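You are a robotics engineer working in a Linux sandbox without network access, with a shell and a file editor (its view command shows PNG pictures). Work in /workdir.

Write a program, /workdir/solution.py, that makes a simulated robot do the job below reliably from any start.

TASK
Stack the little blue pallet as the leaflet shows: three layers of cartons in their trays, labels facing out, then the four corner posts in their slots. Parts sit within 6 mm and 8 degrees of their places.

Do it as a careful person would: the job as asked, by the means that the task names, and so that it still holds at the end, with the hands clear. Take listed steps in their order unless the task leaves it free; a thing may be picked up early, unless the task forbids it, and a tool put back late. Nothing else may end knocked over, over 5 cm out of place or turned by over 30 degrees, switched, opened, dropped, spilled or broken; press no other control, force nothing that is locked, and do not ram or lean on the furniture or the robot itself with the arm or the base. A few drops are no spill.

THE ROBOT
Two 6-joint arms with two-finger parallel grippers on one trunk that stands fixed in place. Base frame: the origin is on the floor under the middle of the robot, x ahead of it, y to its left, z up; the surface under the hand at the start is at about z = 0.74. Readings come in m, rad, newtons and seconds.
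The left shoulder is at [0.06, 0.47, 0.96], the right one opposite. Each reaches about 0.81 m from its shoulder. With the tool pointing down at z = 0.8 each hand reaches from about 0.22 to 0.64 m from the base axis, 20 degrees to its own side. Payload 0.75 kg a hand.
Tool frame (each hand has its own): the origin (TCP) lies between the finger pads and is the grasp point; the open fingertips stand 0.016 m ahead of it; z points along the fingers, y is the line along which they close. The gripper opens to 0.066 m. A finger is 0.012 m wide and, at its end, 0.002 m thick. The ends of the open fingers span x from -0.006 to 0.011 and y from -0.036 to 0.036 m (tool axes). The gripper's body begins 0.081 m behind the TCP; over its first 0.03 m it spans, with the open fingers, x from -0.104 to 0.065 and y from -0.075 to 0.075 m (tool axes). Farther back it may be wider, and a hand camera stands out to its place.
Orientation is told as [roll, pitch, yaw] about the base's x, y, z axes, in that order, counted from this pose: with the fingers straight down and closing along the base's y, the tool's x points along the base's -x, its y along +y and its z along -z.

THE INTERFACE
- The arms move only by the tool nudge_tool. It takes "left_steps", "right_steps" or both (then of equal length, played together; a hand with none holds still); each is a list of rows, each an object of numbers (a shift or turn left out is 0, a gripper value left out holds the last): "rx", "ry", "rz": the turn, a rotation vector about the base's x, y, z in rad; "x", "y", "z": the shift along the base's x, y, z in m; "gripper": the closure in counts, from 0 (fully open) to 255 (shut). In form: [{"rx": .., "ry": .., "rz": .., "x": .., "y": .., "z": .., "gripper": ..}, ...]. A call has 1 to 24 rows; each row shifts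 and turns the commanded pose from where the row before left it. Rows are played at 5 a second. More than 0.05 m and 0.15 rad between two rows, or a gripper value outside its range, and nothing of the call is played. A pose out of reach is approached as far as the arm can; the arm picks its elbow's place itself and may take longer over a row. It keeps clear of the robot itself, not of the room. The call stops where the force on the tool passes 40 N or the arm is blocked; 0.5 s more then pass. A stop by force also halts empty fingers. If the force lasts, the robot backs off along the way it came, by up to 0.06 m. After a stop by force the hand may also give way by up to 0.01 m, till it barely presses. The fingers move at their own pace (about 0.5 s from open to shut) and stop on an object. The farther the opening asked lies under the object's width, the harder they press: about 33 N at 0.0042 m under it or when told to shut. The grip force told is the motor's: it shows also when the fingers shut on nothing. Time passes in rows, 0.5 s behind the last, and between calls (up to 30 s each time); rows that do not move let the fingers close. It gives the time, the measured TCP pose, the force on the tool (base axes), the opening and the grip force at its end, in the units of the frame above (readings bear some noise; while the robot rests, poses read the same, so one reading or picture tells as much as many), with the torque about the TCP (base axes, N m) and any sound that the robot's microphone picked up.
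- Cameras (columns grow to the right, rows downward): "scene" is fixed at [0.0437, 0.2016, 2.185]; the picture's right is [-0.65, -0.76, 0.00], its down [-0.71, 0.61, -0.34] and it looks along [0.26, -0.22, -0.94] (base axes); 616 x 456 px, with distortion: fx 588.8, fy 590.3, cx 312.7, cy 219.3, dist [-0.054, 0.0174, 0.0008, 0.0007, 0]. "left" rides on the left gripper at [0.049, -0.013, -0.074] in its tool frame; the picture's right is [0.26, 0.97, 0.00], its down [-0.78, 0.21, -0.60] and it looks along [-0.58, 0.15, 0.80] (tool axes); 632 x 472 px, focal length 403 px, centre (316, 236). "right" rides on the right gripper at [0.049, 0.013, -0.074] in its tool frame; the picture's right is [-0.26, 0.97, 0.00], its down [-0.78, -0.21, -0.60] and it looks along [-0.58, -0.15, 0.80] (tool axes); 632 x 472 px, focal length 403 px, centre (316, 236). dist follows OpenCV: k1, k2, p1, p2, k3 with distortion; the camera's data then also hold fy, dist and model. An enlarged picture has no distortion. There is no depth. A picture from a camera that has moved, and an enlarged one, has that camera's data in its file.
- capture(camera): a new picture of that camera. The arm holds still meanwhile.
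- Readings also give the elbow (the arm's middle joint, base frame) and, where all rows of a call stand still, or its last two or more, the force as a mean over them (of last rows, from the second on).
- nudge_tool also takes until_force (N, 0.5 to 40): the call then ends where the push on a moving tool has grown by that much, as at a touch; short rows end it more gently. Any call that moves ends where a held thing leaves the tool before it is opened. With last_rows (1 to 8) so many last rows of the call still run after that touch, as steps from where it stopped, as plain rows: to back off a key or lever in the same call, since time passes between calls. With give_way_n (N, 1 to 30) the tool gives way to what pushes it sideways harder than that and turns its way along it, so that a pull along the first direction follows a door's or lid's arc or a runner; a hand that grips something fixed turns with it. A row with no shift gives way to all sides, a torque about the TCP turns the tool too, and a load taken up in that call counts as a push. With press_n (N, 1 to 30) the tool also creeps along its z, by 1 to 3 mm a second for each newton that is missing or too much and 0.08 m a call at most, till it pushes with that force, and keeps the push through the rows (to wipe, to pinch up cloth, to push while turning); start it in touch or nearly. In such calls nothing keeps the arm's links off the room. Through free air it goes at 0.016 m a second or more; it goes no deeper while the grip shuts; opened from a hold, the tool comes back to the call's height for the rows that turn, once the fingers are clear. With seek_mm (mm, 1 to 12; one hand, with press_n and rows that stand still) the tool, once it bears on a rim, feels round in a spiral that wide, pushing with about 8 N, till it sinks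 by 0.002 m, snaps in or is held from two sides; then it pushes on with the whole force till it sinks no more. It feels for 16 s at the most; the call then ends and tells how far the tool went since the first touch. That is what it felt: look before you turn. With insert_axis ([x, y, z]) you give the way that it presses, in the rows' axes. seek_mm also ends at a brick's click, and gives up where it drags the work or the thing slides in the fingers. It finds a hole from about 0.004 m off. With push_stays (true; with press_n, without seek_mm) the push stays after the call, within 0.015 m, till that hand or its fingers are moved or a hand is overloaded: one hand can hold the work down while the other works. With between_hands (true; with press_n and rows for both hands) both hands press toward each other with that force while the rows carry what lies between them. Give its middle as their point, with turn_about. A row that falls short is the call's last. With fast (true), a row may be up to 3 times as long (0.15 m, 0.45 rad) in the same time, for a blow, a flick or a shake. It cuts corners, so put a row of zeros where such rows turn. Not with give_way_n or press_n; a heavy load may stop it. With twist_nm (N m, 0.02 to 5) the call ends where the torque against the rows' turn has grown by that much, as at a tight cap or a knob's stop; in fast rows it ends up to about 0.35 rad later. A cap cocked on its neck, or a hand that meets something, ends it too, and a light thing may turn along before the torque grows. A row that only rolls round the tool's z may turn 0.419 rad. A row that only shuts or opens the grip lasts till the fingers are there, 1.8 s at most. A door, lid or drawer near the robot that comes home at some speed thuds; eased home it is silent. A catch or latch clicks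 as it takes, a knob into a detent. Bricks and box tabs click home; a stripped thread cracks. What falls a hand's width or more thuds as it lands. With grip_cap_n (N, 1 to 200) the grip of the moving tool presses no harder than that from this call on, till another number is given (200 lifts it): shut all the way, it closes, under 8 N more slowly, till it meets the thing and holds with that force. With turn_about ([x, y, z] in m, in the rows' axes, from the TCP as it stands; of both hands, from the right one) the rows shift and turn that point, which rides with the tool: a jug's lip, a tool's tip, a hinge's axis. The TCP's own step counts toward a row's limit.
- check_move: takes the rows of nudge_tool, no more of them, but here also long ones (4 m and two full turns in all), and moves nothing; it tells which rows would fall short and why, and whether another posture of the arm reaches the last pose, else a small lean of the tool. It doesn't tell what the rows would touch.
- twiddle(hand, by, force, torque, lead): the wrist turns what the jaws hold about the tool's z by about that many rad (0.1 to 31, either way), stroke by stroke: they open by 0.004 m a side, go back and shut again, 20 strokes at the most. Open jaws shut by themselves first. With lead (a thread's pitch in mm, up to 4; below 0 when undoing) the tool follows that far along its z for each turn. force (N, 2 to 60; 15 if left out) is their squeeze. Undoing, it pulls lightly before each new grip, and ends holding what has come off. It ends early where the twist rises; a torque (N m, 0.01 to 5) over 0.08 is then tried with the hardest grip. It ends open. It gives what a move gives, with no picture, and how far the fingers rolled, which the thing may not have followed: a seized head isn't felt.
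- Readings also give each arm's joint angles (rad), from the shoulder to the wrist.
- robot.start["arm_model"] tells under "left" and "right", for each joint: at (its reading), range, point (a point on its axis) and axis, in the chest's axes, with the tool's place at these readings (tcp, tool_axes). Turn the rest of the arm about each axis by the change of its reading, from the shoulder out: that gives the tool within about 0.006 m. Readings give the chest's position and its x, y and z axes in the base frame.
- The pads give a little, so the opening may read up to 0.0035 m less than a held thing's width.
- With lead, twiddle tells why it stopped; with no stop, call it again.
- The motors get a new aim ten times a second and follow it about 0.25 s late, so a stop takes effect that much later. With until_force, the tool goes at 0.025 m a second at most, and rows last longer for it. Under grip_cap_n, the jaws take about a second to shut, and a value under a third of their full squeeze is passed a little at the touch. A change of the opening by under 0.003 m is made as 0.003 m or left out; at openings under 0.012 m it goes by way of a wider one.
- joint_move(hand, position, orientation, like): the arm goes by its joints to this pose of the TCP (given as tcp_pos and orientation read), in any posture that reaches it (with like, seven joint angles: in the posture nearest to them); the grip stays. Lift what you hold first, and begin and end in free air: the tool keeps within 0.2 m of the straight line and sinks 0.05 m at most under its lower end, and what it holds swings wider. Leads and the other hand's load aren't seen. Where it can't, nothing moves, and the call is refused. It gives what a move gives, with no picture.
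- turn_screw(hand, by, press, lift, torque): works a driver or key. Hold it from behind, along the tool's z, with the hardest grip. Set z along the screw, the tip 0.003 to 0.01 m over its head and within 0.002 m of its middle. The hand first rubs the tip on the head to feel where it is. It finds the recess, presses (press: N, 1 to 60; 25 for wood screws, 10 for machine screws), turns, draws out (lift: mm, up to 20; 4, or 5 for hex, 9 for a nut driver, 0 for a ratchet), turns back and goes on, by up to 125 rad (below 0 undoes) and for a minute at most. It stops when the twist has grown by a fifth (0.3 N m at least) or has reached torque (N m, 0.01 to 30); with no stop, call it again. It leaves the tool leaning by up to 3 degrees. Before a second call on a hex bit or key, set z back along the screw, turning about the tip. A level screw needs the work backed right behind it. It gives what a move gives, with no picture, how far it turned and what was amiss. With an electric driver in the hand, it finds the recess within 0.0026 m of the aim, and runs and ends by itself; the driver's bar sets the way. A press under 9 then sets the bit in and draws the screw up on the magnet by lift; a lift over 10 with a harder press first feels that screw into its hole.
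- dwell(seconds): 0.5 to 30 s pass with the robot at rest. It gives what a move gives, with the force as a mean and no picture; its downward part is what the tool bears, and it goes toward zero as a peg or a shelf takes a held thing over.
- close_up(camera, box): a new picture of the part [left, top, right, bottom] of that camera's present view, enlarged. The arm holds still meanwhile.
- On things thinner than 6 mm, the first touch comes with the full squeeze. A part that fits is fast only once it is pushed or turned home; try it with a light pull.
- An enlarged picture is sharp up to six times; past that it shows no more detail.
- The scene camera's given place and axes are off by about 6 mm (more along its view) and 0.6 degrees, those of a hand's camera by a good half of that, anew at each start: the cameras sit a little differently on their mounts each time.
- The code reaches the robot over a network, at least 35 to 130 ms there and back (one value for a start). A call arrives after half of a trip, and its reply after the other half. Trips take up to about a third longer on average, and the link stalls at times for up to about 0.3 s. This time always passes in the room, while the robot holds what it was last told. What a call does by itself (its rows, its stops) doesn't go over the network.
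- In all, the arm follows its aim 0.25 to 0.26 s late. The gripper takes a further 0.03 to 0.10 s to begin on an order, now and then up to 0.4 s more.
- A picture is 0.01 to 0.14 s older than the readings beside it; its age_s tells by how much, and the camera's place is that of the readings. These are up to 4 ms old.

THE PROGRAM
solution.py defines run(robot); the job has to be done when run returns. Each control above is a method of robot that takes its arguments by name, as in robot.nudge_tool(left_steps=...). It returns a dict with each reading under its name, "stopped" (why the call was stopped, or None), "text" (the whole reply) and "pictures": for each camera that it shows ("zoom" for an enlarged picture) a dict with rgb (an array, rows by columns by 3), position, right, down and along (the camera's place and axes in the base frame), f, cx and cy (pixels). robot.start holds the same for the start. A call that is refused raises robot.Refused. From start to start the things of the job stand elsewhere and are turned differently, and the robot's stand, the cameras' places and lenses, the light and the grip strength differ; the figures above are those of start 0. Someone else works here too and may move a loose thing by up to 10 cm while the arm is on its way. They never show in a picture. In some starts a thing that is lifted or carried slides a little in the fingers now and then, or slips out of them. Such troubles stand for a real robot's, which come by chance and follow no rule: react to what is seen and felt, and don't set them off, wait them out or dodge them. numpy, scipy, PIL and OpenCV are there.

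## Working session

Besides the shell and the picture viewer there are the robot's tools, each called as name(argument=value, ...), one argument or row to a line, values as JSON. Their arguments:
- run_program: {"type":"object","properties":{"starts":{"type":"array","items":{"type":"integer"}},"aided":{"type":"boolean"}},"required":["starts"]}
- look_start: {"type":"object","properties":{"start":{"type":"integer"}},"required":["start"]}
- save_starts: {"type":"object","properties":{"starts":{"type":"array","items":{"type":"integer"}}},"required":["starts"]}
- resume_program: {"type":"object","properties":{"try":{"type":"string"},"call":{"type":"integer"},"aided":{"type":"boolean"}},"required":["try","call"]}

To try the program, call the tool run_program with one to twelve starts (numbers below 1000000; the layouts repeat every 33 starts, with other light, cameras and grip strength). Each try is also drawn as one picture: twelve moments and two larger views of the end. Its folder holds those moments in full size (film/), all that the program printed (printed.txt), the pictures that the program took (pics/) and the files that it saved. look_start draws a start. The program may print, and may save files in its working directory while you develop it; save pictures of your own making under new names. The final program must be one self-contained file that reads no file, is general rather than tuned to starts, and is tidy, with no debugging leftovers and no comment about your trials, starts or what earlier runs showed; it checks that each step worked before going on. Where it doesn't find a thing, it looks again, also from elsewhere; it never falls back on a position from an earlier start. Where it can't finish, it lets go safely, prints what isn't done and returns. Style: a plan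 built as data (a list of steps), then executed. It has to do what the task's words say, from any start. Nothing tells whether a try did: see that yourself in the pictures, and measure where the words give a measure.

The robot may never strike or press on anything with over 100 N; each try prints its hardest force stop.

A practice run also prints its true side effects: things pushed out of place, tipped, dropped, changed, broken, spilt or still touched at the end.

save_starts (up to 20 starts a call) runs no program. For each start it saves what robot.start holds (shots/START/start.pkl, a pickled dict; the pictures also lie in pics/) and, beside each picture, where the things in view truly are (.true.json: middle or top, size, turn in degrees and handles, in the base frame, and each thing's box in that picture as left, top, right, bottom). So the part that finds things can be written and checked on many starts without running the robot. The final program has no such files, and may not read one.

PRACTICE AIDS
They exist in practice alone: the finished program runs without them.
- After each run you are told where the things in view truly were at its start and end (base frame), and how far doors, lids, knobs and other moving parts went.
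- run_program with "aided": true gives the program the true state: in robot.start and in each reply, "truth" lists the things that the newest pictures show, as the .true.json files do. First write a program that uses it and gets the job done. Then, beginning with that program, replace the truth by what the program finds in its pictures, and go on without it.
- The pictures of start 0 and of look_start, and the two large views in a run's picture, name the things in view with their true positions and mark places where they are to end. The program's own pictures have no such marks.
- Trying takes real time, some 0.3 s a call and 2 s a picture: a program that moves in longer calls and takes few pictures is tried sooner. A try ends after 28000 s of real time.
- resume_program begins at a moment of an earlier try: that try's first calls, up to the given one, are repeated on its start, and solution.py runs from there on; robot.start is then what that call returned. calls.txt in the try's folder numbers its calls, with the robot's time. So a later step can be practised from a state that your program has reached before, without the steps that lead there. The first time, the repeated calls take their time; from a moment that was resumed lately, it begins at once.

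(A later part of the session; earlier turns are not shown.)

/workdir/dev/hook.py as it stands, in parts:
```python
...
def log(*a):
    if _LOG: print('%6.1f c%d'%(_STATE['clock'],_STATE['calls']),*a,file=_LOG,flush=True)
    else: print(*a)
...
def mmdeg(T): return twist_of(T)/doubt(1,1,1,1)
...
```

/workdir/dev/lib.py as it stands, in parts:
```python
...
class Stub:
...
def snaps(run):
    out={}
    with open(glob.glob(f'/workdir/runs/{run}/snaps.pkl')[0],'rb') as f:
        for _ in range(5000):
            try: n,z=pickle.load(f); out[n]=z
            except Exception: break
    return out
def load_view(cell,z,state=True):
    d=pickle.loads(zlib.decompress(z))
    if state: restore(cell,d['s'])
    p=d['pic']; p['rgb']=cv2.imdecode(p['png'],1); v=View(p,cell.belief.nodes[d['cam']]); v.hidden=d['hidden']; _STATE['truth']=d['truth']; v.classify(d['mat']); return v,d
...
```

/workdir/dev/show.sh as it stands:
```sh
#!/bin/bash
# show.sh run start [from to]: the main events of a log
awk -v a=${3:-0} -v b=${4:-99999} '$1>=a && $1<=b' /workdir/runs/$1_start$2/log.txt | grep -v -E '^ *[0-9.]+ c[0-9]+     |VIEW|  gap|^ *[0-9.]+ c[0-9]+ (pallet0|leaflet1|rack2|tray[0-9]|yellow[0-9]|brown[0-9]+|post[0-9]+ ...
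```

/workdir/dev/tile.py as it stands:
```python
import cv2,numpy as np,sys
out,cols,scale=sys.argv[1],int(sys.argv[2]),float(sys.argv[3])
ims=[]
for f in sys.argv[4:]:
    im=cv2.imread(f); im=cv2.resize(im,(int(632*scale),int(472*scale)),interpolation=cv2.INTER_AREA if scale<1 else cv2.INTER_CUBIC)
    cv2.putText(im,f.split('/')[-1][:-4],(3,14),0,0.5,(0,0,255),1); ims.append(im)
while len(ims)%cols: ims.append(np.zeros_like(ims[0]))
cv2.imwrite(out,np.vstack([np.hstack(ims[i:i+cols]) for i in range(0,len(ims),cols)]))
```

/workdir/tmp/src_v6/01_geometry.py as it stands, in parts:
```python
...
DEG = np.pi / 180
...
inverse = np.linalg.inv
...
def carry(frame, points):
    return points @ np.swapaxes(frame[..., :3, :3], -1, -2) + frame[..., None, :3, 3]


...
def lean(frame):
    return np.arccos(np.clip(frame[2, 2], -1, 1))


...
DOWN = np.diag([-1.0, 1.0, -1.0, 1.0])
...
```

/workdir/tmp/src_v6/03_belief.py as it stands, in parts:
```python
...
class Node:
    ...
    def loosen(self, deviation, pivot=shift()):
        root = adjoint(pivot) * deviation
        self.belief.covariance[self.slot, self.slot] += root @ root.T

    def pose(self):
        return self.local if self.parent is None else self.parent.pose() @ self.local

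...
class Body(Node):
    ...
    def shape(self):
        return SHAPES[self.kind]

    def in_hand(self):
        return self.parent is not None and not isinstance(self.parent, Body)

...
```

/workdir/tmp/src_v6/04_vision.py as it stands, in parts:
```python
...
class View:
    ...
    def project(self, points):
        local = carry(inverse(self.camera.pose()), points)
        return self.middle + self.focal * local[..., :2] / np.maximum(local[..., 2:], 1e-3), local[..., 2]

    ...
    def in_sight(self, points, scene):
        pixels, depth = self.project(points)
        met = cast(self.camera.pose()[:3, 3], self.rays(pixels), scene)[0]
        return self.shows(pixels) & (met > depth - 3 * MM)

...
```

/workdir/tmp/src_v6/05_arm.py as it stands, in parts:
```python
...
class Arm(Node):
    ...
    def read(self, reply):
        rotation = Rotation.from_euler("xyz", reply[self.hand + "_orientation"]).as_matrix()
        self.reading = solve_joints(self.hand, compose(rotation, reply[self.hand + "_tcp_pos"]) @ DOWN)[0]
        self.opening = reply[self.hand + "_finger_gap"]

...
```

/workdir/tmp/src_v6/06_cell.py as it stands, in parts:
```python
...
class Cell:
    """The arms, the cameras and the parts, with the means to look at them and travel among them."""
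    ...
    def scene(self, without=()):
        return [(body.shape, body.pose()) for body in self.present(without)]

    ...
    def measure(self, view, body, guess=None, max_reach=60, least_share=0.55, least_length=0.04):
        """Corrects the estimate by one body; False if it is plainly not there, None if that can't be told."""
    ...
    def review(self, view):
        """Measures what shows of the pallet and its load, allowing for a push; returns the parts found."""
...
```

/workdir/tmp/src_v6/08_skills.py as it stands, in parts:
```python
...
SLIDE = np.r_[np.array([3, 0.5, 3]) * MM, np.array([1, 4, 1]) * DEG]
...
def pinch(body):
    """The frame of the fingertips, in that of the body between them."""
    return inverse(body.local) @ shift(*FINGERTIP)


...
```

View /workdir/tmp/a.png

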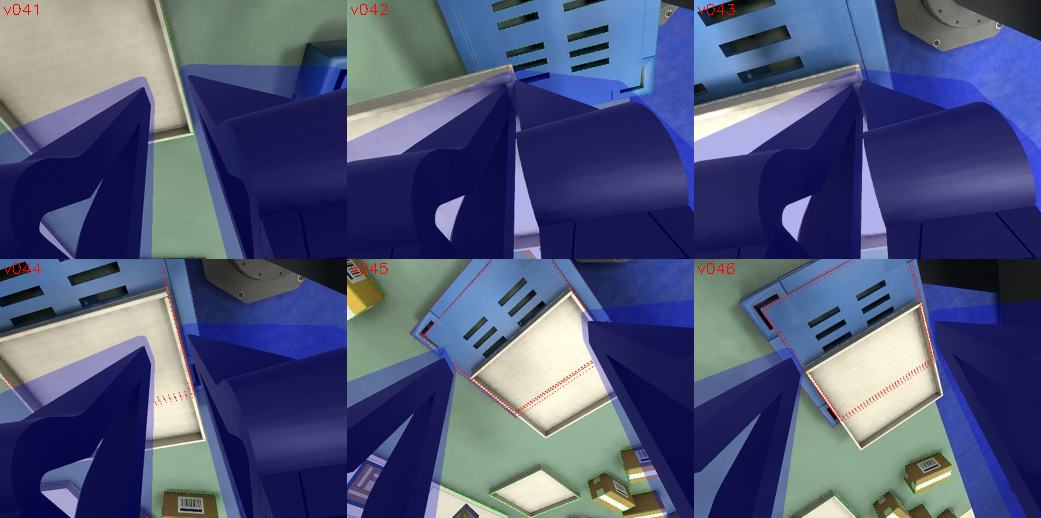

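```bash
cd /workdir && W=150 dev/show.sh 025 1284 1380 1600; awk '$1>=1400 && $1<=1572' runs/025_start1284/log.txt | grep -E "VIEW|sink|post21|pallet0|SETB" | cut -c1-130 | head -120
```

```text
1545.2 c910 SETBACK the post does not find its slot
1547.6 c911 SETDOWN [ 0.41 -0.28]
1570.9 c924 LOSE post21
1570.9 c924 SETBACK the post is not where it should be
1574.5 c926   stack tray5[-1.   0.1 -0.1] brown17[-43.8  23.2  -0.6] brown14[22.3 44.7 -1.2] brown13[-23.6 -43.   -0.8] brown15[ 43.3 -23.6  -1.1]
1574.5 c927 SEARCH ['post21']
1401.5 c784 VIEW 224 cam right
1401.5 c784     post21    ok sh 0.91 su 0.52 L 251 chi  0.2 [-0.83  0.24 -0.14  0.03  0.26  0.03]
1401.5 c784     pallet0   NO sh 0.72 su 0.09 L 171 chi  0.1 [ 0.02  0.11  0.04  0.   -0.01  0.03]
1401.5 c784     pallet0   NO sh 0.72 su 0.09 L 171 chi  0.4 [ 0.15  0.12  0.07  0.   -0.    0.01]
1404.5 c787 VIEW 225 cam right
1404.5 c787     post21    ok sh 0.78 su 0.50 L 250 chi  0.5 [-0.75  1.04 -0.14  0.39  0.23 -0.01]
1404.5 c787     pallet0   ok sh 0.71 su 0.33 L 279 chi  1.2 [-0.08 -0.1   0.07 -0.02 -0.01 -0.24]
1407.5 c790 VIEW 226 cam right
1407.5 c790     post21    ok sh 0.83 su 0.44 L 250 chi  0.1 [-0.01 -0.42 -0.04 -0.14  0.   -0.04]
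1407.5 c790     pallet0   ok sh 0.80 su 0.54 L 287 chi  0.2 [ 0.08  0.14  0.08 -0.   -0.02  0.04]
1409.9 c791     sink -1.5 [1.34 1.64]
1411.5 c793 VIEW 227 cam right
1411.5 c793     post21    ok sh 0.91 su 0.53 L 250 chi  0.2 [-0.78  0.21 -0.05  0.09  0.24 -0.01]
1411.5 c793     pallet0   NO sh 0.73 su 0.09 L 251 chi  0.6 [ 0.22  0.2   0.1  -0.   -0.02  0.09]
1411.5 c793     pallet0   NO sh 0.73 su 0.09 L 251 chi  1.0 [ 0.26  0.19  0.11 -0.   -0.    0.08]
1414.6 c796 VIEW 228 cam right
1414.6 c796     post21    ok sh 0.83 su 0.44 L 250 chi  0.0 [ 0.   -0.16  0.04 -0.05 -0.01 -0.02]
1414.6 c796     pallet0   ok sh 0.81 su 0.55 L 264 chi  1.3 [ 0.27 -0.32  0.44  0.01 -0.07 -0.03]
1417.8 c799 VIEW 229 cam right
1417.8 c799     post21    ok sh 0.90 su 0.50 L 250 chi  0.3 [-0.93  0.77 -0.15  0.26  0.29 -0.02]
1417.8 c799     pallet0   NO sh 0.62 su 0.09 L 252 chi  0.4 [ 0.05  0.11  0.08  0.   -0.02  0.09]
1417.8 c799     pallet0   NO sh 0.62 su 0.09 L 252 chi  0.5 [ 0.1   0.13  0.09 -0.   -0.01  0.08]
1420.9 c802 VIEW 230 cam right
1420.9 c802     post21    ok sh 0.83 su 0.44 L 256 chi  0.1 [-0.01 -0.39 -0.04 -0.15 -0.01 -0.01]
1420.9 c802     pallet0   ok sh 0.80 su 0.38 L 267 chi  0.5 [-0.09 -0.21  0.25 -0.   -0.04  0.04]
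1423.5 c803     sink -1.9 [ 0.54 -1.21]
1425.1 c805 VIEW 231 cam right
1425.1 c805     post21    ok sh 0.83 su 0.44 L 256 chi  0.4 [-0.79  0.97 -0.07  0.34  0.23  0.06]
1425.1 c805     pallet0   NO sh 0.73 su 0.09 L 260 chi  0.2 [-0.06  0.13  0.07  0.   -0.02 -0.05]
1425.1 c805     pallet0   ok sh 0.77 su 0.38 L 263 chi  0.6 [ 0.1   0.34 -0.1  -0.01  0.02 -0.03]
1428.1 c808 VIEW 232 cam right
1428.1 c808     post21    ok sh 0.83 su 0.44 L 256 chi  0.0 [ 0.03  0.11  0.04  0.05 -0.04  0.03]
1428.1 c808     pallet0   ok sh 0.69 su 0.45 L 290 chi  0.1 [ 0.09  0.1  -0.04 -0.02  0.    0.  ]
1430.3 c809     sink -2.4 [0.94 0.1 ]
1432.1 c810     sink -2.6 [5.44 3.69]
1433.7 c812 VIEW 233 cam right
1433.7 c812     post21    ok sh 0.82 su 0.46 L 256 chi  0.4 [-0.76 -0.61 -0.07 -0.23  0.25 -0.05]
1433.7 c812     pallet0   NO sh 0.62 su 0.09 L 243 chi  0.2 [ 0.21  0.03  0.05 -0.   -0.01  0.05]
1433.7 c812     pallet0   NO sh 0.59 su 0.09 L 239 chi  0.3 [ 0.13  0.06  0.06 -0.   -0.    0.05]
1436.7 c815 VIEW 234 cam right
1436.7 c815     post21    ok sh 0.83 su 0.44 L 256 chi  0.4 [-0.67  0.99 -0.05  0.35  0.19  0.05]
1436.7 c815     pallet0   ok sh 0.77 su 0.38 L 267 chi  0.6 [ 0.18  0.36 -0.1  -0.    0.01  0.05]
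1438.9 c816     sink -2.1 [ 2.6  -0.32]
1440.7 c817     sink -2.6 [5.64 2.85]
1442.3 c819 VIEW 235 cam right
1442.3 c819     post21    ok sh 0.86 su 0.52 L 256 chi  0.2 [-0.85 -0.09 -0.05 -0.03  0.27 -0.03]
1442.3 c819     pallet0   NO sh 0.79 su 0.09 L 251 chi  0.3 [ 0.17 -0.22 -0.02 -0.01  0.01  0.05]
1442.3 c819     pallet0   NO sh 0.78 su 0.09 L 246 chi  1.0 [ 0.33 -0.15  0.04 -0.01  0.01  0.08]
1445.3 c822 VIEW 236 cam right
1445.3 c822     post21    ok sh 0.83 su 0.44 L 256 chi  0.1 [-0.06 -0.62 -0.05 -0.22  0.   -0.03]
1445.3 c822     pallet0   ok sh 0.85 su 0.54 L 270 chi  0.2 [ 0.09 -0.1   0.08 -0.   -0.01  0.08]
1448.3 c825 VIEW 237 cam right
1448.3 c825     post21    ok sh 0.83 su 0.44 L 256 chi  0.0 [ 0.02 -0.1   0.03 -0.03 -0.02 -0.01]
1448.3 c825     pallet0   ok sh 0.83 su 0.47 L 261 chi  0.7 [ 0.3  -0.14  0.17 -0.01 -0.02  0.04]
1451.4 c828 VIEW 238 cam right
1451.4 c828     post21    ok sh 0.83 su 0.44 L 256 chi  0.0 [ 0.02  0.06  0.04  0.02 -0.02  0.  ]
1451.4 c828     pallet0   ok sh 0.83 su 0.54 L 270 chi  0.2 [ 0.06 -0.19  0.11 -0.   -0.02 -0.03]
1453.6 c829     sink -2.2 [ 2.1  -0.47]
1455.4 c830     sink -3.0 [4.21 2.38]
1457.0 c832 VIEW 239 cam right
1457.0 c832     post21    ok sh 0.80 su 0.42 L 256 chi  0.3 [-0.84 -0.47 -0.17 -0.19  0.27 -0.02]
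1457.0 c832     pallet0   NO sh 0.74 su 0.10 L 186 chi  0.2 [-0.14 -0.06 -0.    0.   -0.    0.07]
1457.0 c832     pallet0   NO sh 0.77 su 0.10 L 178 chi  0.3 [ 0.14 -0.03  0.05 -0.    0.    0.04]
1459.9 c835 VIEW 240 cam right
1459.9 c835     post21    ok sh 0.82 su 0.43 L 256 chi  0.9 [-0.02  1.61  0.23  0.6  -0.03  0.06]
1459.9 c835     pallet0   ok sh 0.75 su 0.46 L 268 chi  0.5 [ 0.15  0.2  -0.26 -0.01  0.04 -0.01]
1463.1 c838 VIEW 241 cam right
1463.1 c838     post21    ok sh 0.82 su 0.43 L 256 chi  0.1 [ 0.    0.42  0.08  0.15 -0.03  0.02]
1463.1 c838     pallet0   ok sh 0.78 su 0.48 L 294 chi  0.2 [-0.07  0.01 -0.11 -0.    0.01  0.06]
1466.1 c841 VIEW 242 cam right
1466.1 c841     post21    ok sh 0.83 su 0.43 L 256 chi  0.0 [ 0.03  0.17  0.09  0.08 -0.03  0.02]
1466.1 c841     pallet0   ok sh 0.76 su 0.47 L 283 chi  1.1 [ 0.3   0.26 -0.12 -0.01  0.02  0.05]
1468.2 c842     sink -2.1 [2.31 0.45]
1470.1 c843     sink -2.9 [6.01 1.71]
1471.8 c845 VIEW 243 cam right
1471.8 c845     post21    ok sh 0.82 su 0.43 L 264 chi  0.3 [-1.    0.18 -0.06  0.07  0.3   0.01]
1471.8 c845     pallet0   NO sh 0.74 su 0.09 L 250 chi  0.1 [ 0.01 -0.1  -0.   -0.   -0.   -0.05]
1471.8 c845     pallet0   NO sh 0.74 su 0.09 L 250 chi  0.1 [-0.03 -0.08  0.   -0.   -0.   -0.03]
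1474.8 c848 VIEW 244 cam right
1474.8 c848     post21    ok sh 0.86 su 0.53 L 264 chi  0.6 [-1.19  0.87 -0.25  0.3   0.36  0.02]
1474.8 c848     pallet0   ok sh 0.74 su 0.49 L 278 chi  0.3 [ 0.19  0.06 -0.11 -0.01  0.02  0.07]
1477.7 c851 VIEW 245 cam right
1477.7 c851     post21    ok sh 0.81 su 0.52 L 264 chi  0.3 [-0.95  0.29 -0.16  0.1   0.3   0.01]
1477.7 c851     pallet0   ok sh 0.75 su 0.51 L 282 chi  0.4 [ 0.1   0.01 -0.16 -0.03  0.03  0.07]
1480.7 c854 VIEW 246 cam right
1480.7 c854     post21    ok sh 0.82 su 0.42 L 264 chi  0.4 [-0.2  -1.08 -0.01 -0.37  0.05 -0.02]
1480.7 c854     pallet0   ok sh 0.83 su 0.40 L 255 chi  0.1 [-0.06  0.06 -0.08 -0.    0.01  0.03]
1483.0 c855     sink -2.1 [2.1  0.67]
1484.8 c856     sink -2.7 [5.03 3.91]
1486.5 c858 VIEW 247 cam right
1486.5 c858     post21    ok sh 0.81 su 0.45 L 264 chi  0.4 [-0.77 -0.57 -0.19 -0.25  0.27 -0.05]
1486.5 c858     pallet0   ok sh 0.76 su 0.34 L 182 chi  0.7 [ 0.05 -0.19 -0.09 -0.01  0.02  0.16]
1489.6 c861 VIEW 248 cam right
1489.6 c861     post21    ok sh 0.81 su 0.42 L 264 chi  0.2 [ 0.06 -0.3  -0.23 -0.13 -0.06 -0.02]
1489.6 c861     pallet0   ok sh 0.80 su 0.54 L 283 chi  0.6 [-0.21  0.13 -0.07  0.01  0.   -0.11]
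1492.7 c864 VIEW 249 cam right
1492.7 c864     post21    ok sh 0.82 su 0.43 L 264 chi  0.0 [ 0.07 -0.08 -0.08 -0.02 -0.05 -0.02]
1492.7 c864     pallet0   ok sh 0.80 su 0.53 L 270 chi  0.3 [ 0.11 -0.1   0.04 -0.02 -0.   -0.08]
1495.8 c867 VIEW 250 cam right
1495.8 c867     post21    ok sh 0.82 su 0.44 L 278 chi  0.2 [-0.73  0.09 -0.08  0.03  0.24  0.01]
1495.8 c867     pallet0   ok sh 0.74 su 0.24 L 275 chi  0.4 [ 0.12  0.05 -0.14 -0.    0.02  0.07]
1497.9 c868     sink -2.9 [0.6  1.45]
1499.7 c869     sink -3.1 [5.17 5.02]
1501.3 c871 VIEW 251 cam right
1501.3 c871     post21    ok sh 0.64 su 0.38 L 280 chi  0.3 [-0.81 -0.27 -0.13 -0.16  0.28  0.01]
1501.3 c871     pallet0   ok sh 0.72 su 0.60 L 186 chi  0.4 [ 0.03 -0.09 -0.16 -0.02  0.03  0.1 ]
1504.3 c874 VIEW 252 cam right
1504.3 c874     post21    ok sh 0.79 su 0.43 L 278 chi  0.2 [ 0.05  0.58  0.11  0.23 -0.04  0.03]
1504.3 c874     pallet0   ok sh 0.81 su 0.54 L 265 chi  0.8 [ 0.16  0.08  0.11  0.01 -0.02 -0.14]
1507.3 c877 VIEW 253 cam right
1507.3 c877     post21    ok sh 0.81 su 0.43 L 278 chi  0.0 [ 0.02 -0.04  0.05  0.   -0.01  0.03]
1507.3 c877     pallet0   ok sh 0.82 su 0.67 L 263 chi  0.4 [-0.22 -0.04  0.01  0.01 -0.01 -0.06]
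1510.3 c880 VIEW 254 cam right
1510.3 c880     post21    ok sh 0.82 su 0.43 L 278 chi  0.0 [ 0.05  0.15  0.    0.05 -0.02 -0.01]
1510.3 c880     pallet0   ok sh 0.79 su 0.46 L 271 chi  0.1 [ 0.12  0.07  0.    0.   -0.   -0.02]
1512.6 c881     sink -2.4 [0.1  0.82]
1514.4 c882     sink -2.8 [5.41 3.56]
1516.0 c884 VIEW 255 cam right
1516.0 c884     post21    ok sh 0.77 su 0.41 L 278 chi  0.4 [-1.22  0.33 -0.11  0.09  0.42  0.04]
1516.0 c884     pallet0   ok sh 0.79 su 0.40 L 252 chi  0.4 [ 0.13  0.3  -0.03  0.01  0.    0.05]
```

```bash
cd /workdir && grep -n -E "PICK|STEP" runs/025_start1284/log.txt | tail -8; python dev/tile.py tmp/a.png 3 0.55 runs/025_start1284/v2{25,26,32,33,53,55}.jpg;  ls runs/025_start1284/v2[56]*.jpg | tail -14 | tr '\n' ' '; awk '$1>=1535 && $1<=1572' runs/025_start1284/log.txt | grep -E "VIEW|sink|post21|SETB" | cut -c1-130
```

```text
1615:1172.5 c623 STEP post 1
1631:1172.5 c624 PICK right post19 [ 0.53 -0.26] tilt 12 
1793:1230.6 c666 STEP post 2
1808:1230.6 c667 PICK right post18 [ 0.59 -0.25] tilt 12 
1889:1271.9 c690 STEP post 3
1904:1271.9 c691 PICK right post20 [ 0.54 -0.32] tilt 12 
2067:1332.5 c730 STEP post 4
2077:1332.5 c731 PICK right post21 [ 0.6  -0.31] tilt 18 
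runs/025_start1284/v256.jpg runs/025_start1284/v257.jpg runs/025_start1284/v258.jpg runs/025_start1284/v259.jpg runs/025_start1284/v260.jpg runs/025_start1284/v261.jpg runs/025_start1284/v262.jpg runs/025_start1284/v263.jpg runs/025_start1284/v264.jpg runs/025_start1284/v265.jpg runs/025_start1284/v266.jpg runs/025_start1284/v267.jpg runs/025_start1284/v268.jpg runs/025_start1284/v269.jpg 1536.5 c903 VIEW 261 cam right
1536.5 c903     post21    ok sh 0.66 su 0.38 L 309 chi  0.0 [-0.02 -0.2   0.05 -0.05  0.   -0.01]
1539.5 c906 VIEW 262 cam right
1539.5 c906     post21    ok sh 0.63 su 0.37 L 309 chi  0.1 [-0.    0.38  0.04  0.16 -0.02 -0.01]
1541.8 c907     sink -3.1 [-0.86 -0.27]
1543.6 c908     sink -3.3 [4.26 4.61]
1545.2 c910 VIEW 263 cam right
1545.2 c910     post21    ok sh 0.71 su 0.37 L 309 chi  0.5 [-1.22  0.25 -0.17  0.06  0.39 -0.  ]
1545.2 c910 SETBACK the post does not find its slot
1552.8 c913 VIEW 264 cam right
1552.8 c913     post21    ok sh 0.71 su 0.37 L 309 chi  0.6 [-1.16  0.11 -0.21  0.03  0.37  0.03]
1556.4 c915     sink -0.1 [-0.6  -1.09]
1559.9 c918 VIEW 265 cam right
1559.9 c918     post21    NO sh 0.02 su 0.00 L 254 chi  0.0 [ 0.06  0.    0.   -0.    0.13  0.05]
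1559.9 c918     post21    NO sh 0.02 su 0.00 L 339 chi  0.1 [ 0.75  0.    0.01 -0.    0.19  0.25]
1562.5 c920 VIEW 266 cam right
1562.5 c920     post21    NO sh 0.07 su 0.00 L 447 chi  1.2 [ 0.14  0.04  0.37 -0.15  1.23  0.43]
1562.5 c920     post21    NO sh 0.07 su 0.00 L 447 chi  1.2 [-0.19  0.03  0.29 -0.14  1.26  1.65]
1566.1 c922 VIEW 267 cam right
1566.1 c922     post21    NO sh 0.07 su 0.06 L 469 chi  1.1 [ 0.3  -0.03  0.14  0.09 -1.22  0.34]
1566.1 c922     post21    NO sh 0.09 su 0.04 L 448 chi  5.1 [-6.97  0.69  0.94 -0.2  -1.76 -0.41]
1570.9 c924 VIEW 268 cam right
1570.9 c924     post21    NO sh 0.00 su 0.00 L 479 chi  0.0 [ 0.  0.  0.  0. -0.  0.]
1570.9 c924     post21    NO sh 0.04 su 0.00 L 482 chi  2.2 [-4.84 -3.96 -0.03  0.15 -0.18 -0.15]
1570.9 c924 LOSE post21
1570.9 c924 SETBACK the post is not where it should be
```

View /workdir/tmp/a.png

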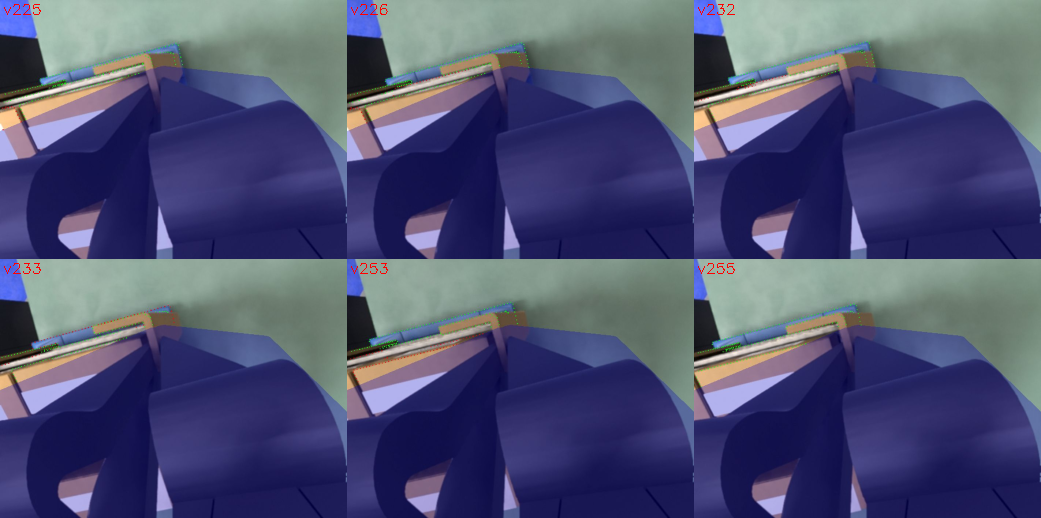

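```bash
cd /workdir && awk '$1>=1332.5 && $1<=1402' runs/025_start1284/log.txt | grep -E "VIEW|sink|post21|pallet0|tray|SETB|gap" | cut -c1-130 | tail -75; cat tmp/pokes.py; python - <<'EOF'
exec(open('/workdir/dev/lib.py').read())
S=snaps('025_start1284'); cell=Cell(Stub(1284)); _STATE['cell']=cell
ims=[]
for n in (213,215,216,217,225,264,265,266):
    v,d=load_view(cell,S[n]); b=cell.bodies[21]
    p=v.project(carry(b.pose(),np.array([[-.008,-.008,0]])))[0][0]; x,y=np.clip(p,[80,60],[552,412]).astype(int)
    im=v.rgb[y-60:y+60,x-80:x+80,::-1]; ims.append(cv2.resize(im,None,fx=2.4,fy=2.4,interpolation=cv2.INTER_CUBIC))
    print(n,'lean',lean(b.pose())/DEG,'inhand',mmdeg(inverse(b.local)@inverse(DOWN)) if b.in_hand() else '')
cv2.imwrite('/workdir/tmp/a.png',np.vstack([np.hstack(ims[:4]),np.hstack(ims[4:])]))
EOF
```

```text
1368.0 c754     tray5     NO sh 0.45 su 0.22 L 113 chi  0.1 [ 0.13  0.    0.   -0.    0.   -0.02]
1368.0 c754     tray5     ok sh 0.91 su 0.89 L 116 chi  0.1 [ 0.85 -0.   -0.   -0.    0.    0.79]
1368.0 c754     tray3     ok sh 0.93 su 0.90 L  48 chi  0.3 [ 0.07 -0.01 -0.   -0.    0.    0.48]
1368.0 c754     tray4     NO sh 0.48 su 0.04 L  57 chi  0.1 [ 0.08 -0.01  0.   -0.    0.   -0.05]
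1368.0 c754     pallet0   ok sh 0.84 su 0.61 L 277 chi  4.0 [-0.17 -1.14  0.46  0.06 -0.09 -0.6 ]
1368.0 c754     tray4     NO sh 0.54 su 0.04 L  57 chi  0.1 [ 0.06  0.   -0.    0.    0.01 -0.02]
1370.4 c755     sink 1.2 [2.99 1.86]
1372.1 c757 VIEW 215 cam right
1372.1 c757     post21    ok sh 0.91 su 0.53 L 247 chi  0.3 [-0.76 -0.64 -0.23 -0.23  0.23 -0.02]
1372.1 c757     pallet0   NO sh 0.75 su 0.08 L 251 chi  1.4 [ 0.42  0.37  0.17  0.01 -0.03  0.11]
1372.1 c757     tray5     NO sh 1.00 su 1.00 L  33 chi  0.2 [-0.24 -0.1  -0.01  0.    0.02  0.14]
1372.1 c757     tray4     ok sh 0.76 su 0.44 L  80 chi  0.0 [-0.05  0.01 -0.    0.   -0.   -0.04]
1372.1 c757     pallet0   NO sh 0.71 su 0.08 L 251 chi  1.7 [ 0.31  0.42  0.15  0.01 -0.01  0.08]
1372.1 c757     tray5     ok sh 1.00 su 1.00 L  47 chi  0.2 [-0.21 -0.08 -0.    0.    0.01  0.11]
1375.0 c760 VIEW 216 cam right
1375.0 c760     post21    ok sh 0.83 su 0.44 L 246 chi  0.0 [-0.   -0.15 -0.04 -0.06 -0.02  0.  ]
1375.0 c760     pallet0   ok sh 0.74 su 0.28 L 275 chi  1.1 [ 0.21  0.34  0.31  0.02 -0.06 -0.07]
1375.0 c760     tray5     NO sh 0.78 su 0.31 L  35 chi  0.1 [-0.09 -0.03  0.   -0.   -0.    0.06]
1375.0 c760     tray4     NO sh 0.56 su 0.04 L  59 chi  0.0 [ 0.04  0.   -0.   -0.    0.   -0.01]
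1375.0 c760     tray5     NO sh 0.85 su 0.41 L  35 chi  0.1 [-0.07 -0.03  0.   -0.   -0.    0.06]
1375.0 c760     tray4     NO sh 0.56 su 0.04 L  59 chi  0.1 [ 0.06  0.   -0.   -0.    0.01 -0.01]
1378.0 c763 VIEW 217 cam right
1378.0 c763     post21    ok sh 0.83 su 0.44 L 246 chi  0.0 [-0.04 -0.03 -0.   -0.02 -0.   -0.  ]
1378.0 c763     pallet0   NO sh 0.71 su 0.11 L 271 chi  0.4 [ 0.12  0.    0.24  0.   -0.05 -0.04]
1378.0 c763     tray5     ok sh 0.81 su 0.32 L  41 chi  0.2 [-0.13 -0.03 -0.    0.    0.    0.06]
1378.0 c763     tray4     NO sh 0.38 su 0.04 L  91 chi  0.0 [ 0.05 -0.    0.   -0.    0.   -0.01]
1378.0 c763     pallet0   NO sh 0.73 su 0.17 L 271 chi  0.6 [ 0.16 -0.03  0.23  0.   -0.04 -0.04]
1378.0 c763     tray4     NO sh 0.38 su 0.04 L  91 chi  0.0 [ 0.05 -0.    0.   -0.    0.   -0.01]
1380.1 c764     sink 0.8 [3.41 0.8 ]
1381.8 c766 VIEW 218 cam right
1381.8 c766     post21    ok sh 0.84 su 0.52 L 246 chi  0.2 [-0.71 -0.32 -0.19 -0.09  0.23 -0.06]
1381.8 c766     pallet0   ok sh 0.74 su 0.60 L 229 chi  1.8 [ 0.5   0.46 -0.23 -0.01  0.04  0.04]
1381.8 c766     tray5     NO sh 1.00 su 1.00 L  33 chi  0.1 [-0.16 -0.02  0.    0.   -0.    0.04]
1381.8 c766     tray4     ok sh 0.79 su 0.47 L  91 chi  0.0 [-0.04  0.01  0.    0.   -0.   -0.01]
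1381.8 c766     tray5     NO sh 1.00 su 1.00 L  38 chi  0.1 [-0.12 -0.01 -0.    0.   -0.    0.03]
1384.8 c769 VIEW 219 cam right
1384.8 c769     post21    ok sh 0.83 su 0.44 L 246 chi  0.1 [-0.62 -0.28 -0.15 -0.1   0.19 -0.03]
1384.8 c769     pallet0   ok sh 0.76 su 0.52 L 267 chi  0.9 [-0.1  -0.25  0.25  0.01 -0.04 -0.11]
1384.8 c769     tray5     NO sh 0.78 su 0.31 L  35 chi  0.1 [-0.15 -0.03 -0.    0.   -0.    0.07]
1384.8 c769     tray4     NO sh 0.46 su 0.31 L  83 chi  0.0 [-0.01 -0.    0.   -0.   -0.    0.  ]
1384.8 c769     tray5     NO sh 0.78 su 0.31 L  35 chi  0.1 [-0.12 -0.03 -0.    0.   -0.    0.06]
1384.8 c769     tray4     NO sh 0.46 su 0.31 L  83 chi  0.0 [ 0.01  0.   -0.    0.    0.   -0.  ]
1387.2 c770     sink 0.4 [2.88 1.23]
1388.8 c772 VIEW 220 cam right
1388.8 c772     post21    ok sh 0.80 su 0.52 L 246 chi  0.2 [-0.76 -0.17 -0.18 -0.09  0.24  0.01]
1388.8 c772     pallet0   ok sh 0.67 su 0.60 L 251 chi  0.2 [ 0.15  0.03  0.16  0.   -0.03  0.04]
1388.8 c772     tray5     NO sh 1.00 su 1.00 L  33 chi  0.3 [-0.29  0.05  0.01  0.    0.   -0.11]
1388.8 c772     tray4     ok sh 0.71 su 0.37 L  77 chi  0.1 [-0.07  0.01  0.01  0.   -0.01 -0.  ]
1388.8 c772     tray5     NO sh 1.00 su 1.00 L  30 chi  0.2 [-0.23  0.05  0.    0.    0.   -0.1 ]
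1391.8 c775 VIEW 221 cam right
1391.8 c775     post21    ok sh 0.82 su 0.44 L 246 chi  0.1 [ 0.01 -0.45 -0.08 -0.13 -0.02 -0.01]
1391.8 c775     pallet0   ok sh 0.75 su 0.45 L 290 chi  0.8 [-0.2  -0.25  0.23  0.01 -0.04  0.02]
1391.8 c775     tray5     NO sh 1.00 su 1.00 L  27 chi  0.0 [-0.12 -0.02 -0.    0.   -0.    0.04]
1391.8 c775     tray4     ok sh 0.79 su 0.47 L  89 chi  0.2 [-0.12  0.01  0.01  0.   -0.01 -0.01]
1391.8 c775     tray5     NO sh 1.00 su 1.00 L  27 chi  0.0 [-0.08 -0.01 -0.    0.   -0.    0.03]
1394.8 c778 VIEW 222 cam right
1394.8 c778     post21    ok sh 0.78 su 0.50 L 250 chi  0.4 [-0.74  1.04 -0.07  0.38  0.23 -0.03]
1394.8 c778     pallet0   ok sh 0.66 su 0.39 L 298 chi  1.4 [ 0.14 -0.45  0.33  0.   -0.05 -0.02]
1394.8 c778     tray5     NO sh 1.00 su 1.00 L  35 chi  0.2 [-0.23  0.03  0.    0.    0.   -0.07]
1394.8 c778     tray4     ok sh 0.76 su 0.44 L  77 chi  0.1 [-0.06  0.    0.    0.   -0.   -0.01]
1394.8 c778     tray5     NO sh 1.00 su 1.00 L  38 chi  0.2 [-0.23  0.06  0.01  0.    0.   -0.13]
1397.7 c781 VIEW 223 cam right
1397.7 c781     post21    ok sh 0.80 su 0.43 L 250 chi  0.3 [-0.11 -0.89 -0.06 -0.31  0.03  0.01]
1397.7 c781     pallet0   ok sh 0.71 su 0.31 L 281 chi  0.4 [ 0.2   0.13  0.13  0.   -0.03  0.03]
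1397.7 c781     tray5     NO sh 0.93 su 0.70 L  35 chi  0.1 [ 0.01 -0.05 -0.    0.   -0.    0.11]
1397.7 c781     tray4     NO sh 0.49 su 0.04 L 104 chi  0.0 [-0.01  0.    0.   -0.   -0.   -0.02]
1397.7 c781     tray5     NO sh 0.85 su 0.42 L  35 chi  0.0 [ 0.01 -0.04 -0.    0.   -0.    0.1 ]
1397.7 c781     tray4     NO sh 0.47 su 0.04 L 108 chi  0.0 [-0.    0.    0.   -0.   -0.   -0.02]
1399.9 c782     sink -0.9 [ 2.29 -0.37]
1401.5 c784 VIEW 224 cam right
1401.5 c784     post21    ok sh 0.91 su 0.52 L 251 chi  0.2 [-0.83  0.24 -0.14  0.03  0.26  0.03]
1401.5 c784     pallet0   NO sh 0.72 su 0.09 L 171 chi  0.1 [ 0.02  0.11  0.04  0.   -0.01  0.03]
1401.5 c784     tray5     ok sh 1.00 su 1.00 L  49 chi  0.1 [-0.24  0.03  0.    0.    0.   -0.07]
1401.5 c784     tray4     ok sh 0.80 su 0.48 L  95 chi  0.0 [-0.07  0.   -0.    0.    0.    0.  ]
1401.5 c784     pallet0   NO sh 0.72 su 0.09 L 171 chi  0.4 [ 0.15  0.12  0.07  0.   -0.    0.01]
import glob,re,sys
for f in sorted(glob.glob(f'/workdir/runs/{sys.argv[1]}_start*/log.txt')):
    on=False; cur=[]
    for l in open(f):
        if 'PICK' in l: on='post' in l; cur=[l.split('tilt')[1].strip()]
        if 'SETDOWN' in l: on=False
        if on and 'sink' in l: cur.append(re.sub(r' +',' ',l.split('sink')[1].strip()))
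        if on and ('released' in l or 'SETBACK' in l): print(f.split('/')[3][4:],' | '.join(cur),'=>',l.split('released')[-1].strip()[7:60]); on=False
213 lean 0.521803285716841 inhand [ -1.28 -23.61 170.15  13.67  12.98 -89.15]
215 lean 0.7001990494299323 inhand [ -1.25 -23.6  170.28  14.05  13.07 -89.15]
216 lean 0.06409049185408597 inhand [ -1.22 -23.64 170.41  14.41  13.06 -89.08]
217 lean 0.18146740541667017 inhand [ -1.21 -23.65 170.43  14.45  13.12 -89.08]
225 lean 0.37794847868185966 inhand [ -1.08 -23.8  171.14  15.6   12.44 -88.81]
264 lean 0.3129249944671182 inhand [ -0.97 -23.97 173.76  18.9    7.16 -88.17]
265 lean 0.0 inhand 
266 lean 0.0 inhand 
```

View /workdir/tmp/a.png

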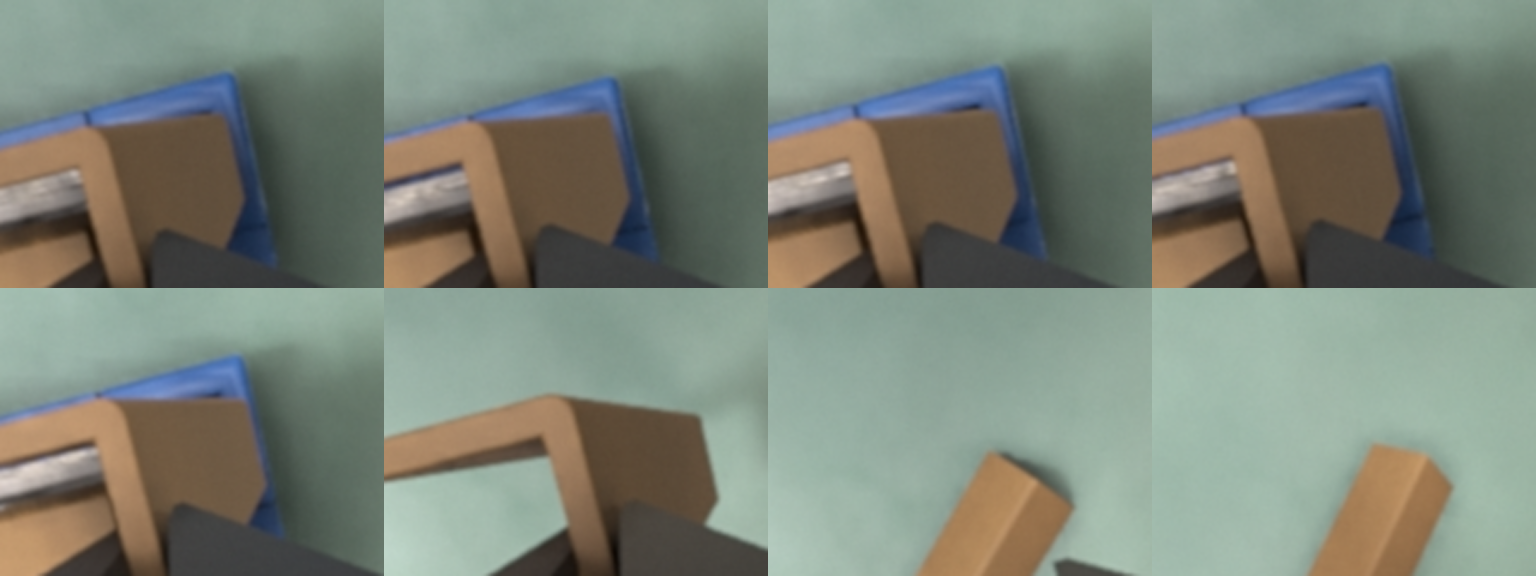

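```bash
cd /workdir && python - <<'EOF'
import glob,re
for f in sorted(glob.glob('/workdir/runs/02[45]_start*/log.txt')):
    on=False; out=[]
    for l in open(f):
        if 'PICK' in l: on='post' in l; t=l.split('tilt')[1].strip(); n=0; first=None
        if 'SETDOWN' in l: on=False
        if on and 'sink' in l:
            h=float(l.split('sink')[1].split()[0]); n+= h>-2 or 0
        if on and ('released' in l or 'SETBACK' in l): out.append(f"{t}:{n-1}{'!' if 'SETB' in l else ''}"); on=False
    print(f.split('/')[3],*out)
EOF
cat > tmp/ov.py <<'EOF'
exec(open('/workdir/dev/lib.py').read())
run=sys.argv[1]; S=snaps(run); cell=Cell(Stub(int(run.split('start')[1]))); _STATE['cell']=cell
ims=[]; bi=int(sys.argv[2]); K=6
for n in eval(sys.argv[3]):
    v,d=load_view(cell,S[n]); b=cell.bodies[bi]
    if b.in_hand():
        b.loosen(SLIDE*.15,pinch(b)); cell.measure(v,b,max_reach=130)
    cell.review(v)
    p=v.project(carry(b.pose(),np.array([[-.008,-.008,0]])))[0][0]; x,y=np.clip(p,[42,32],[590,440]).astype(int)
    im=cv2.resize(v.rgb[y-32:y+32,x-42:x+42,::-1],None,fx=K,fy=K,interpolation=cv2.INTER_CUBIC)
    for body,col in ((b,(0,255,0)),(cell.pallet,(0,0,255))):
        E=body.shape.edges; P=(E[:,:1]+np.linspace(0,1,90)[None,:,None]*(E[:,1:]-E[:,:1])).reshape(-1,3); P=carry(body.pose(),P); P=P[v.in_sight(P,cell.scene())]
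        for q in v.project(P)[0]: 
            q=(q-[x-42,y-32]+.5)*K-.5; cv2.circle(im,tuple(np.round(q).astype(int).tolist()),0,col,-1)
    cv2.putText(im,str(n),(5,20),0,.6,(0,0,255)); ims.append(im)
cv2.imwrite('/workdir/tmp/a.png',np.vstack([np.hstack(ims[k:k+3]) for k in range(0,len(ims),3)]))
EOF
grep -E "VIEW" runs/025_start1284/log.txt | awk '$1>1332 && $1<1370'; python tmp/ov.py 025_start1284 21 "(210,211,212,214,216,217)"
```

```text
024_start462
024_start501
024_start545 12:0 12:-1! 12:2 12:0 12:0
024_start576
024_start596 12:0 12:0 12:0
024_start631
024_start678 12:1 12:0 12:0 12:0
024_start714 12:0 12:2 12:0 12:1
024_start751
024_start770 12:0 12:0 12:-1! 12:0
024_start820
024_start828 12:0 12:1 12:0 12:1
025_start1029 12:0 12:0 12:0 12:0
025_start1071 12:0 12:0 12:2 12:0
025_start1091 12:1 12:0 12:0 12:0
025_start1126 12:4 12:0 12:1 12:0
025_start1180 12:1 12:0 12:0 12:0 6:0 12:0 12:0 12:2 12:0 12:0 12:1
025_start1199 12:0 12:0 12:1 18:5
025_start1249 12:3 12:0 18:0 12:0
025_start1284 12:2 12:0 12:2 18:6!
025_start1300
025_start1340 12:-1! 18:0 12:0 12:0 12:0 18:-1! 12:-1! 24:0 12:4 12:1
025_start1384 12:0 12:0 24:-1! 12:1 18 ROUGH:-1! 12:0
025_start990 12:0 12:0 12:0 12:0
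1332.5 c730 VIEW 207 cam right
1332.5 c731 VIEW 208 cam scene
1336.3 c733 VIEW 209 cam right
1354.7 c742 VIEW 210 cam right
1358.0 c745 VIEW 211 cam right
1361.2 c748 VIEW 212 cam right
1364.9 c751 VIEW 213 cam right
1368.0 c754 VIEW 214 cam right
```

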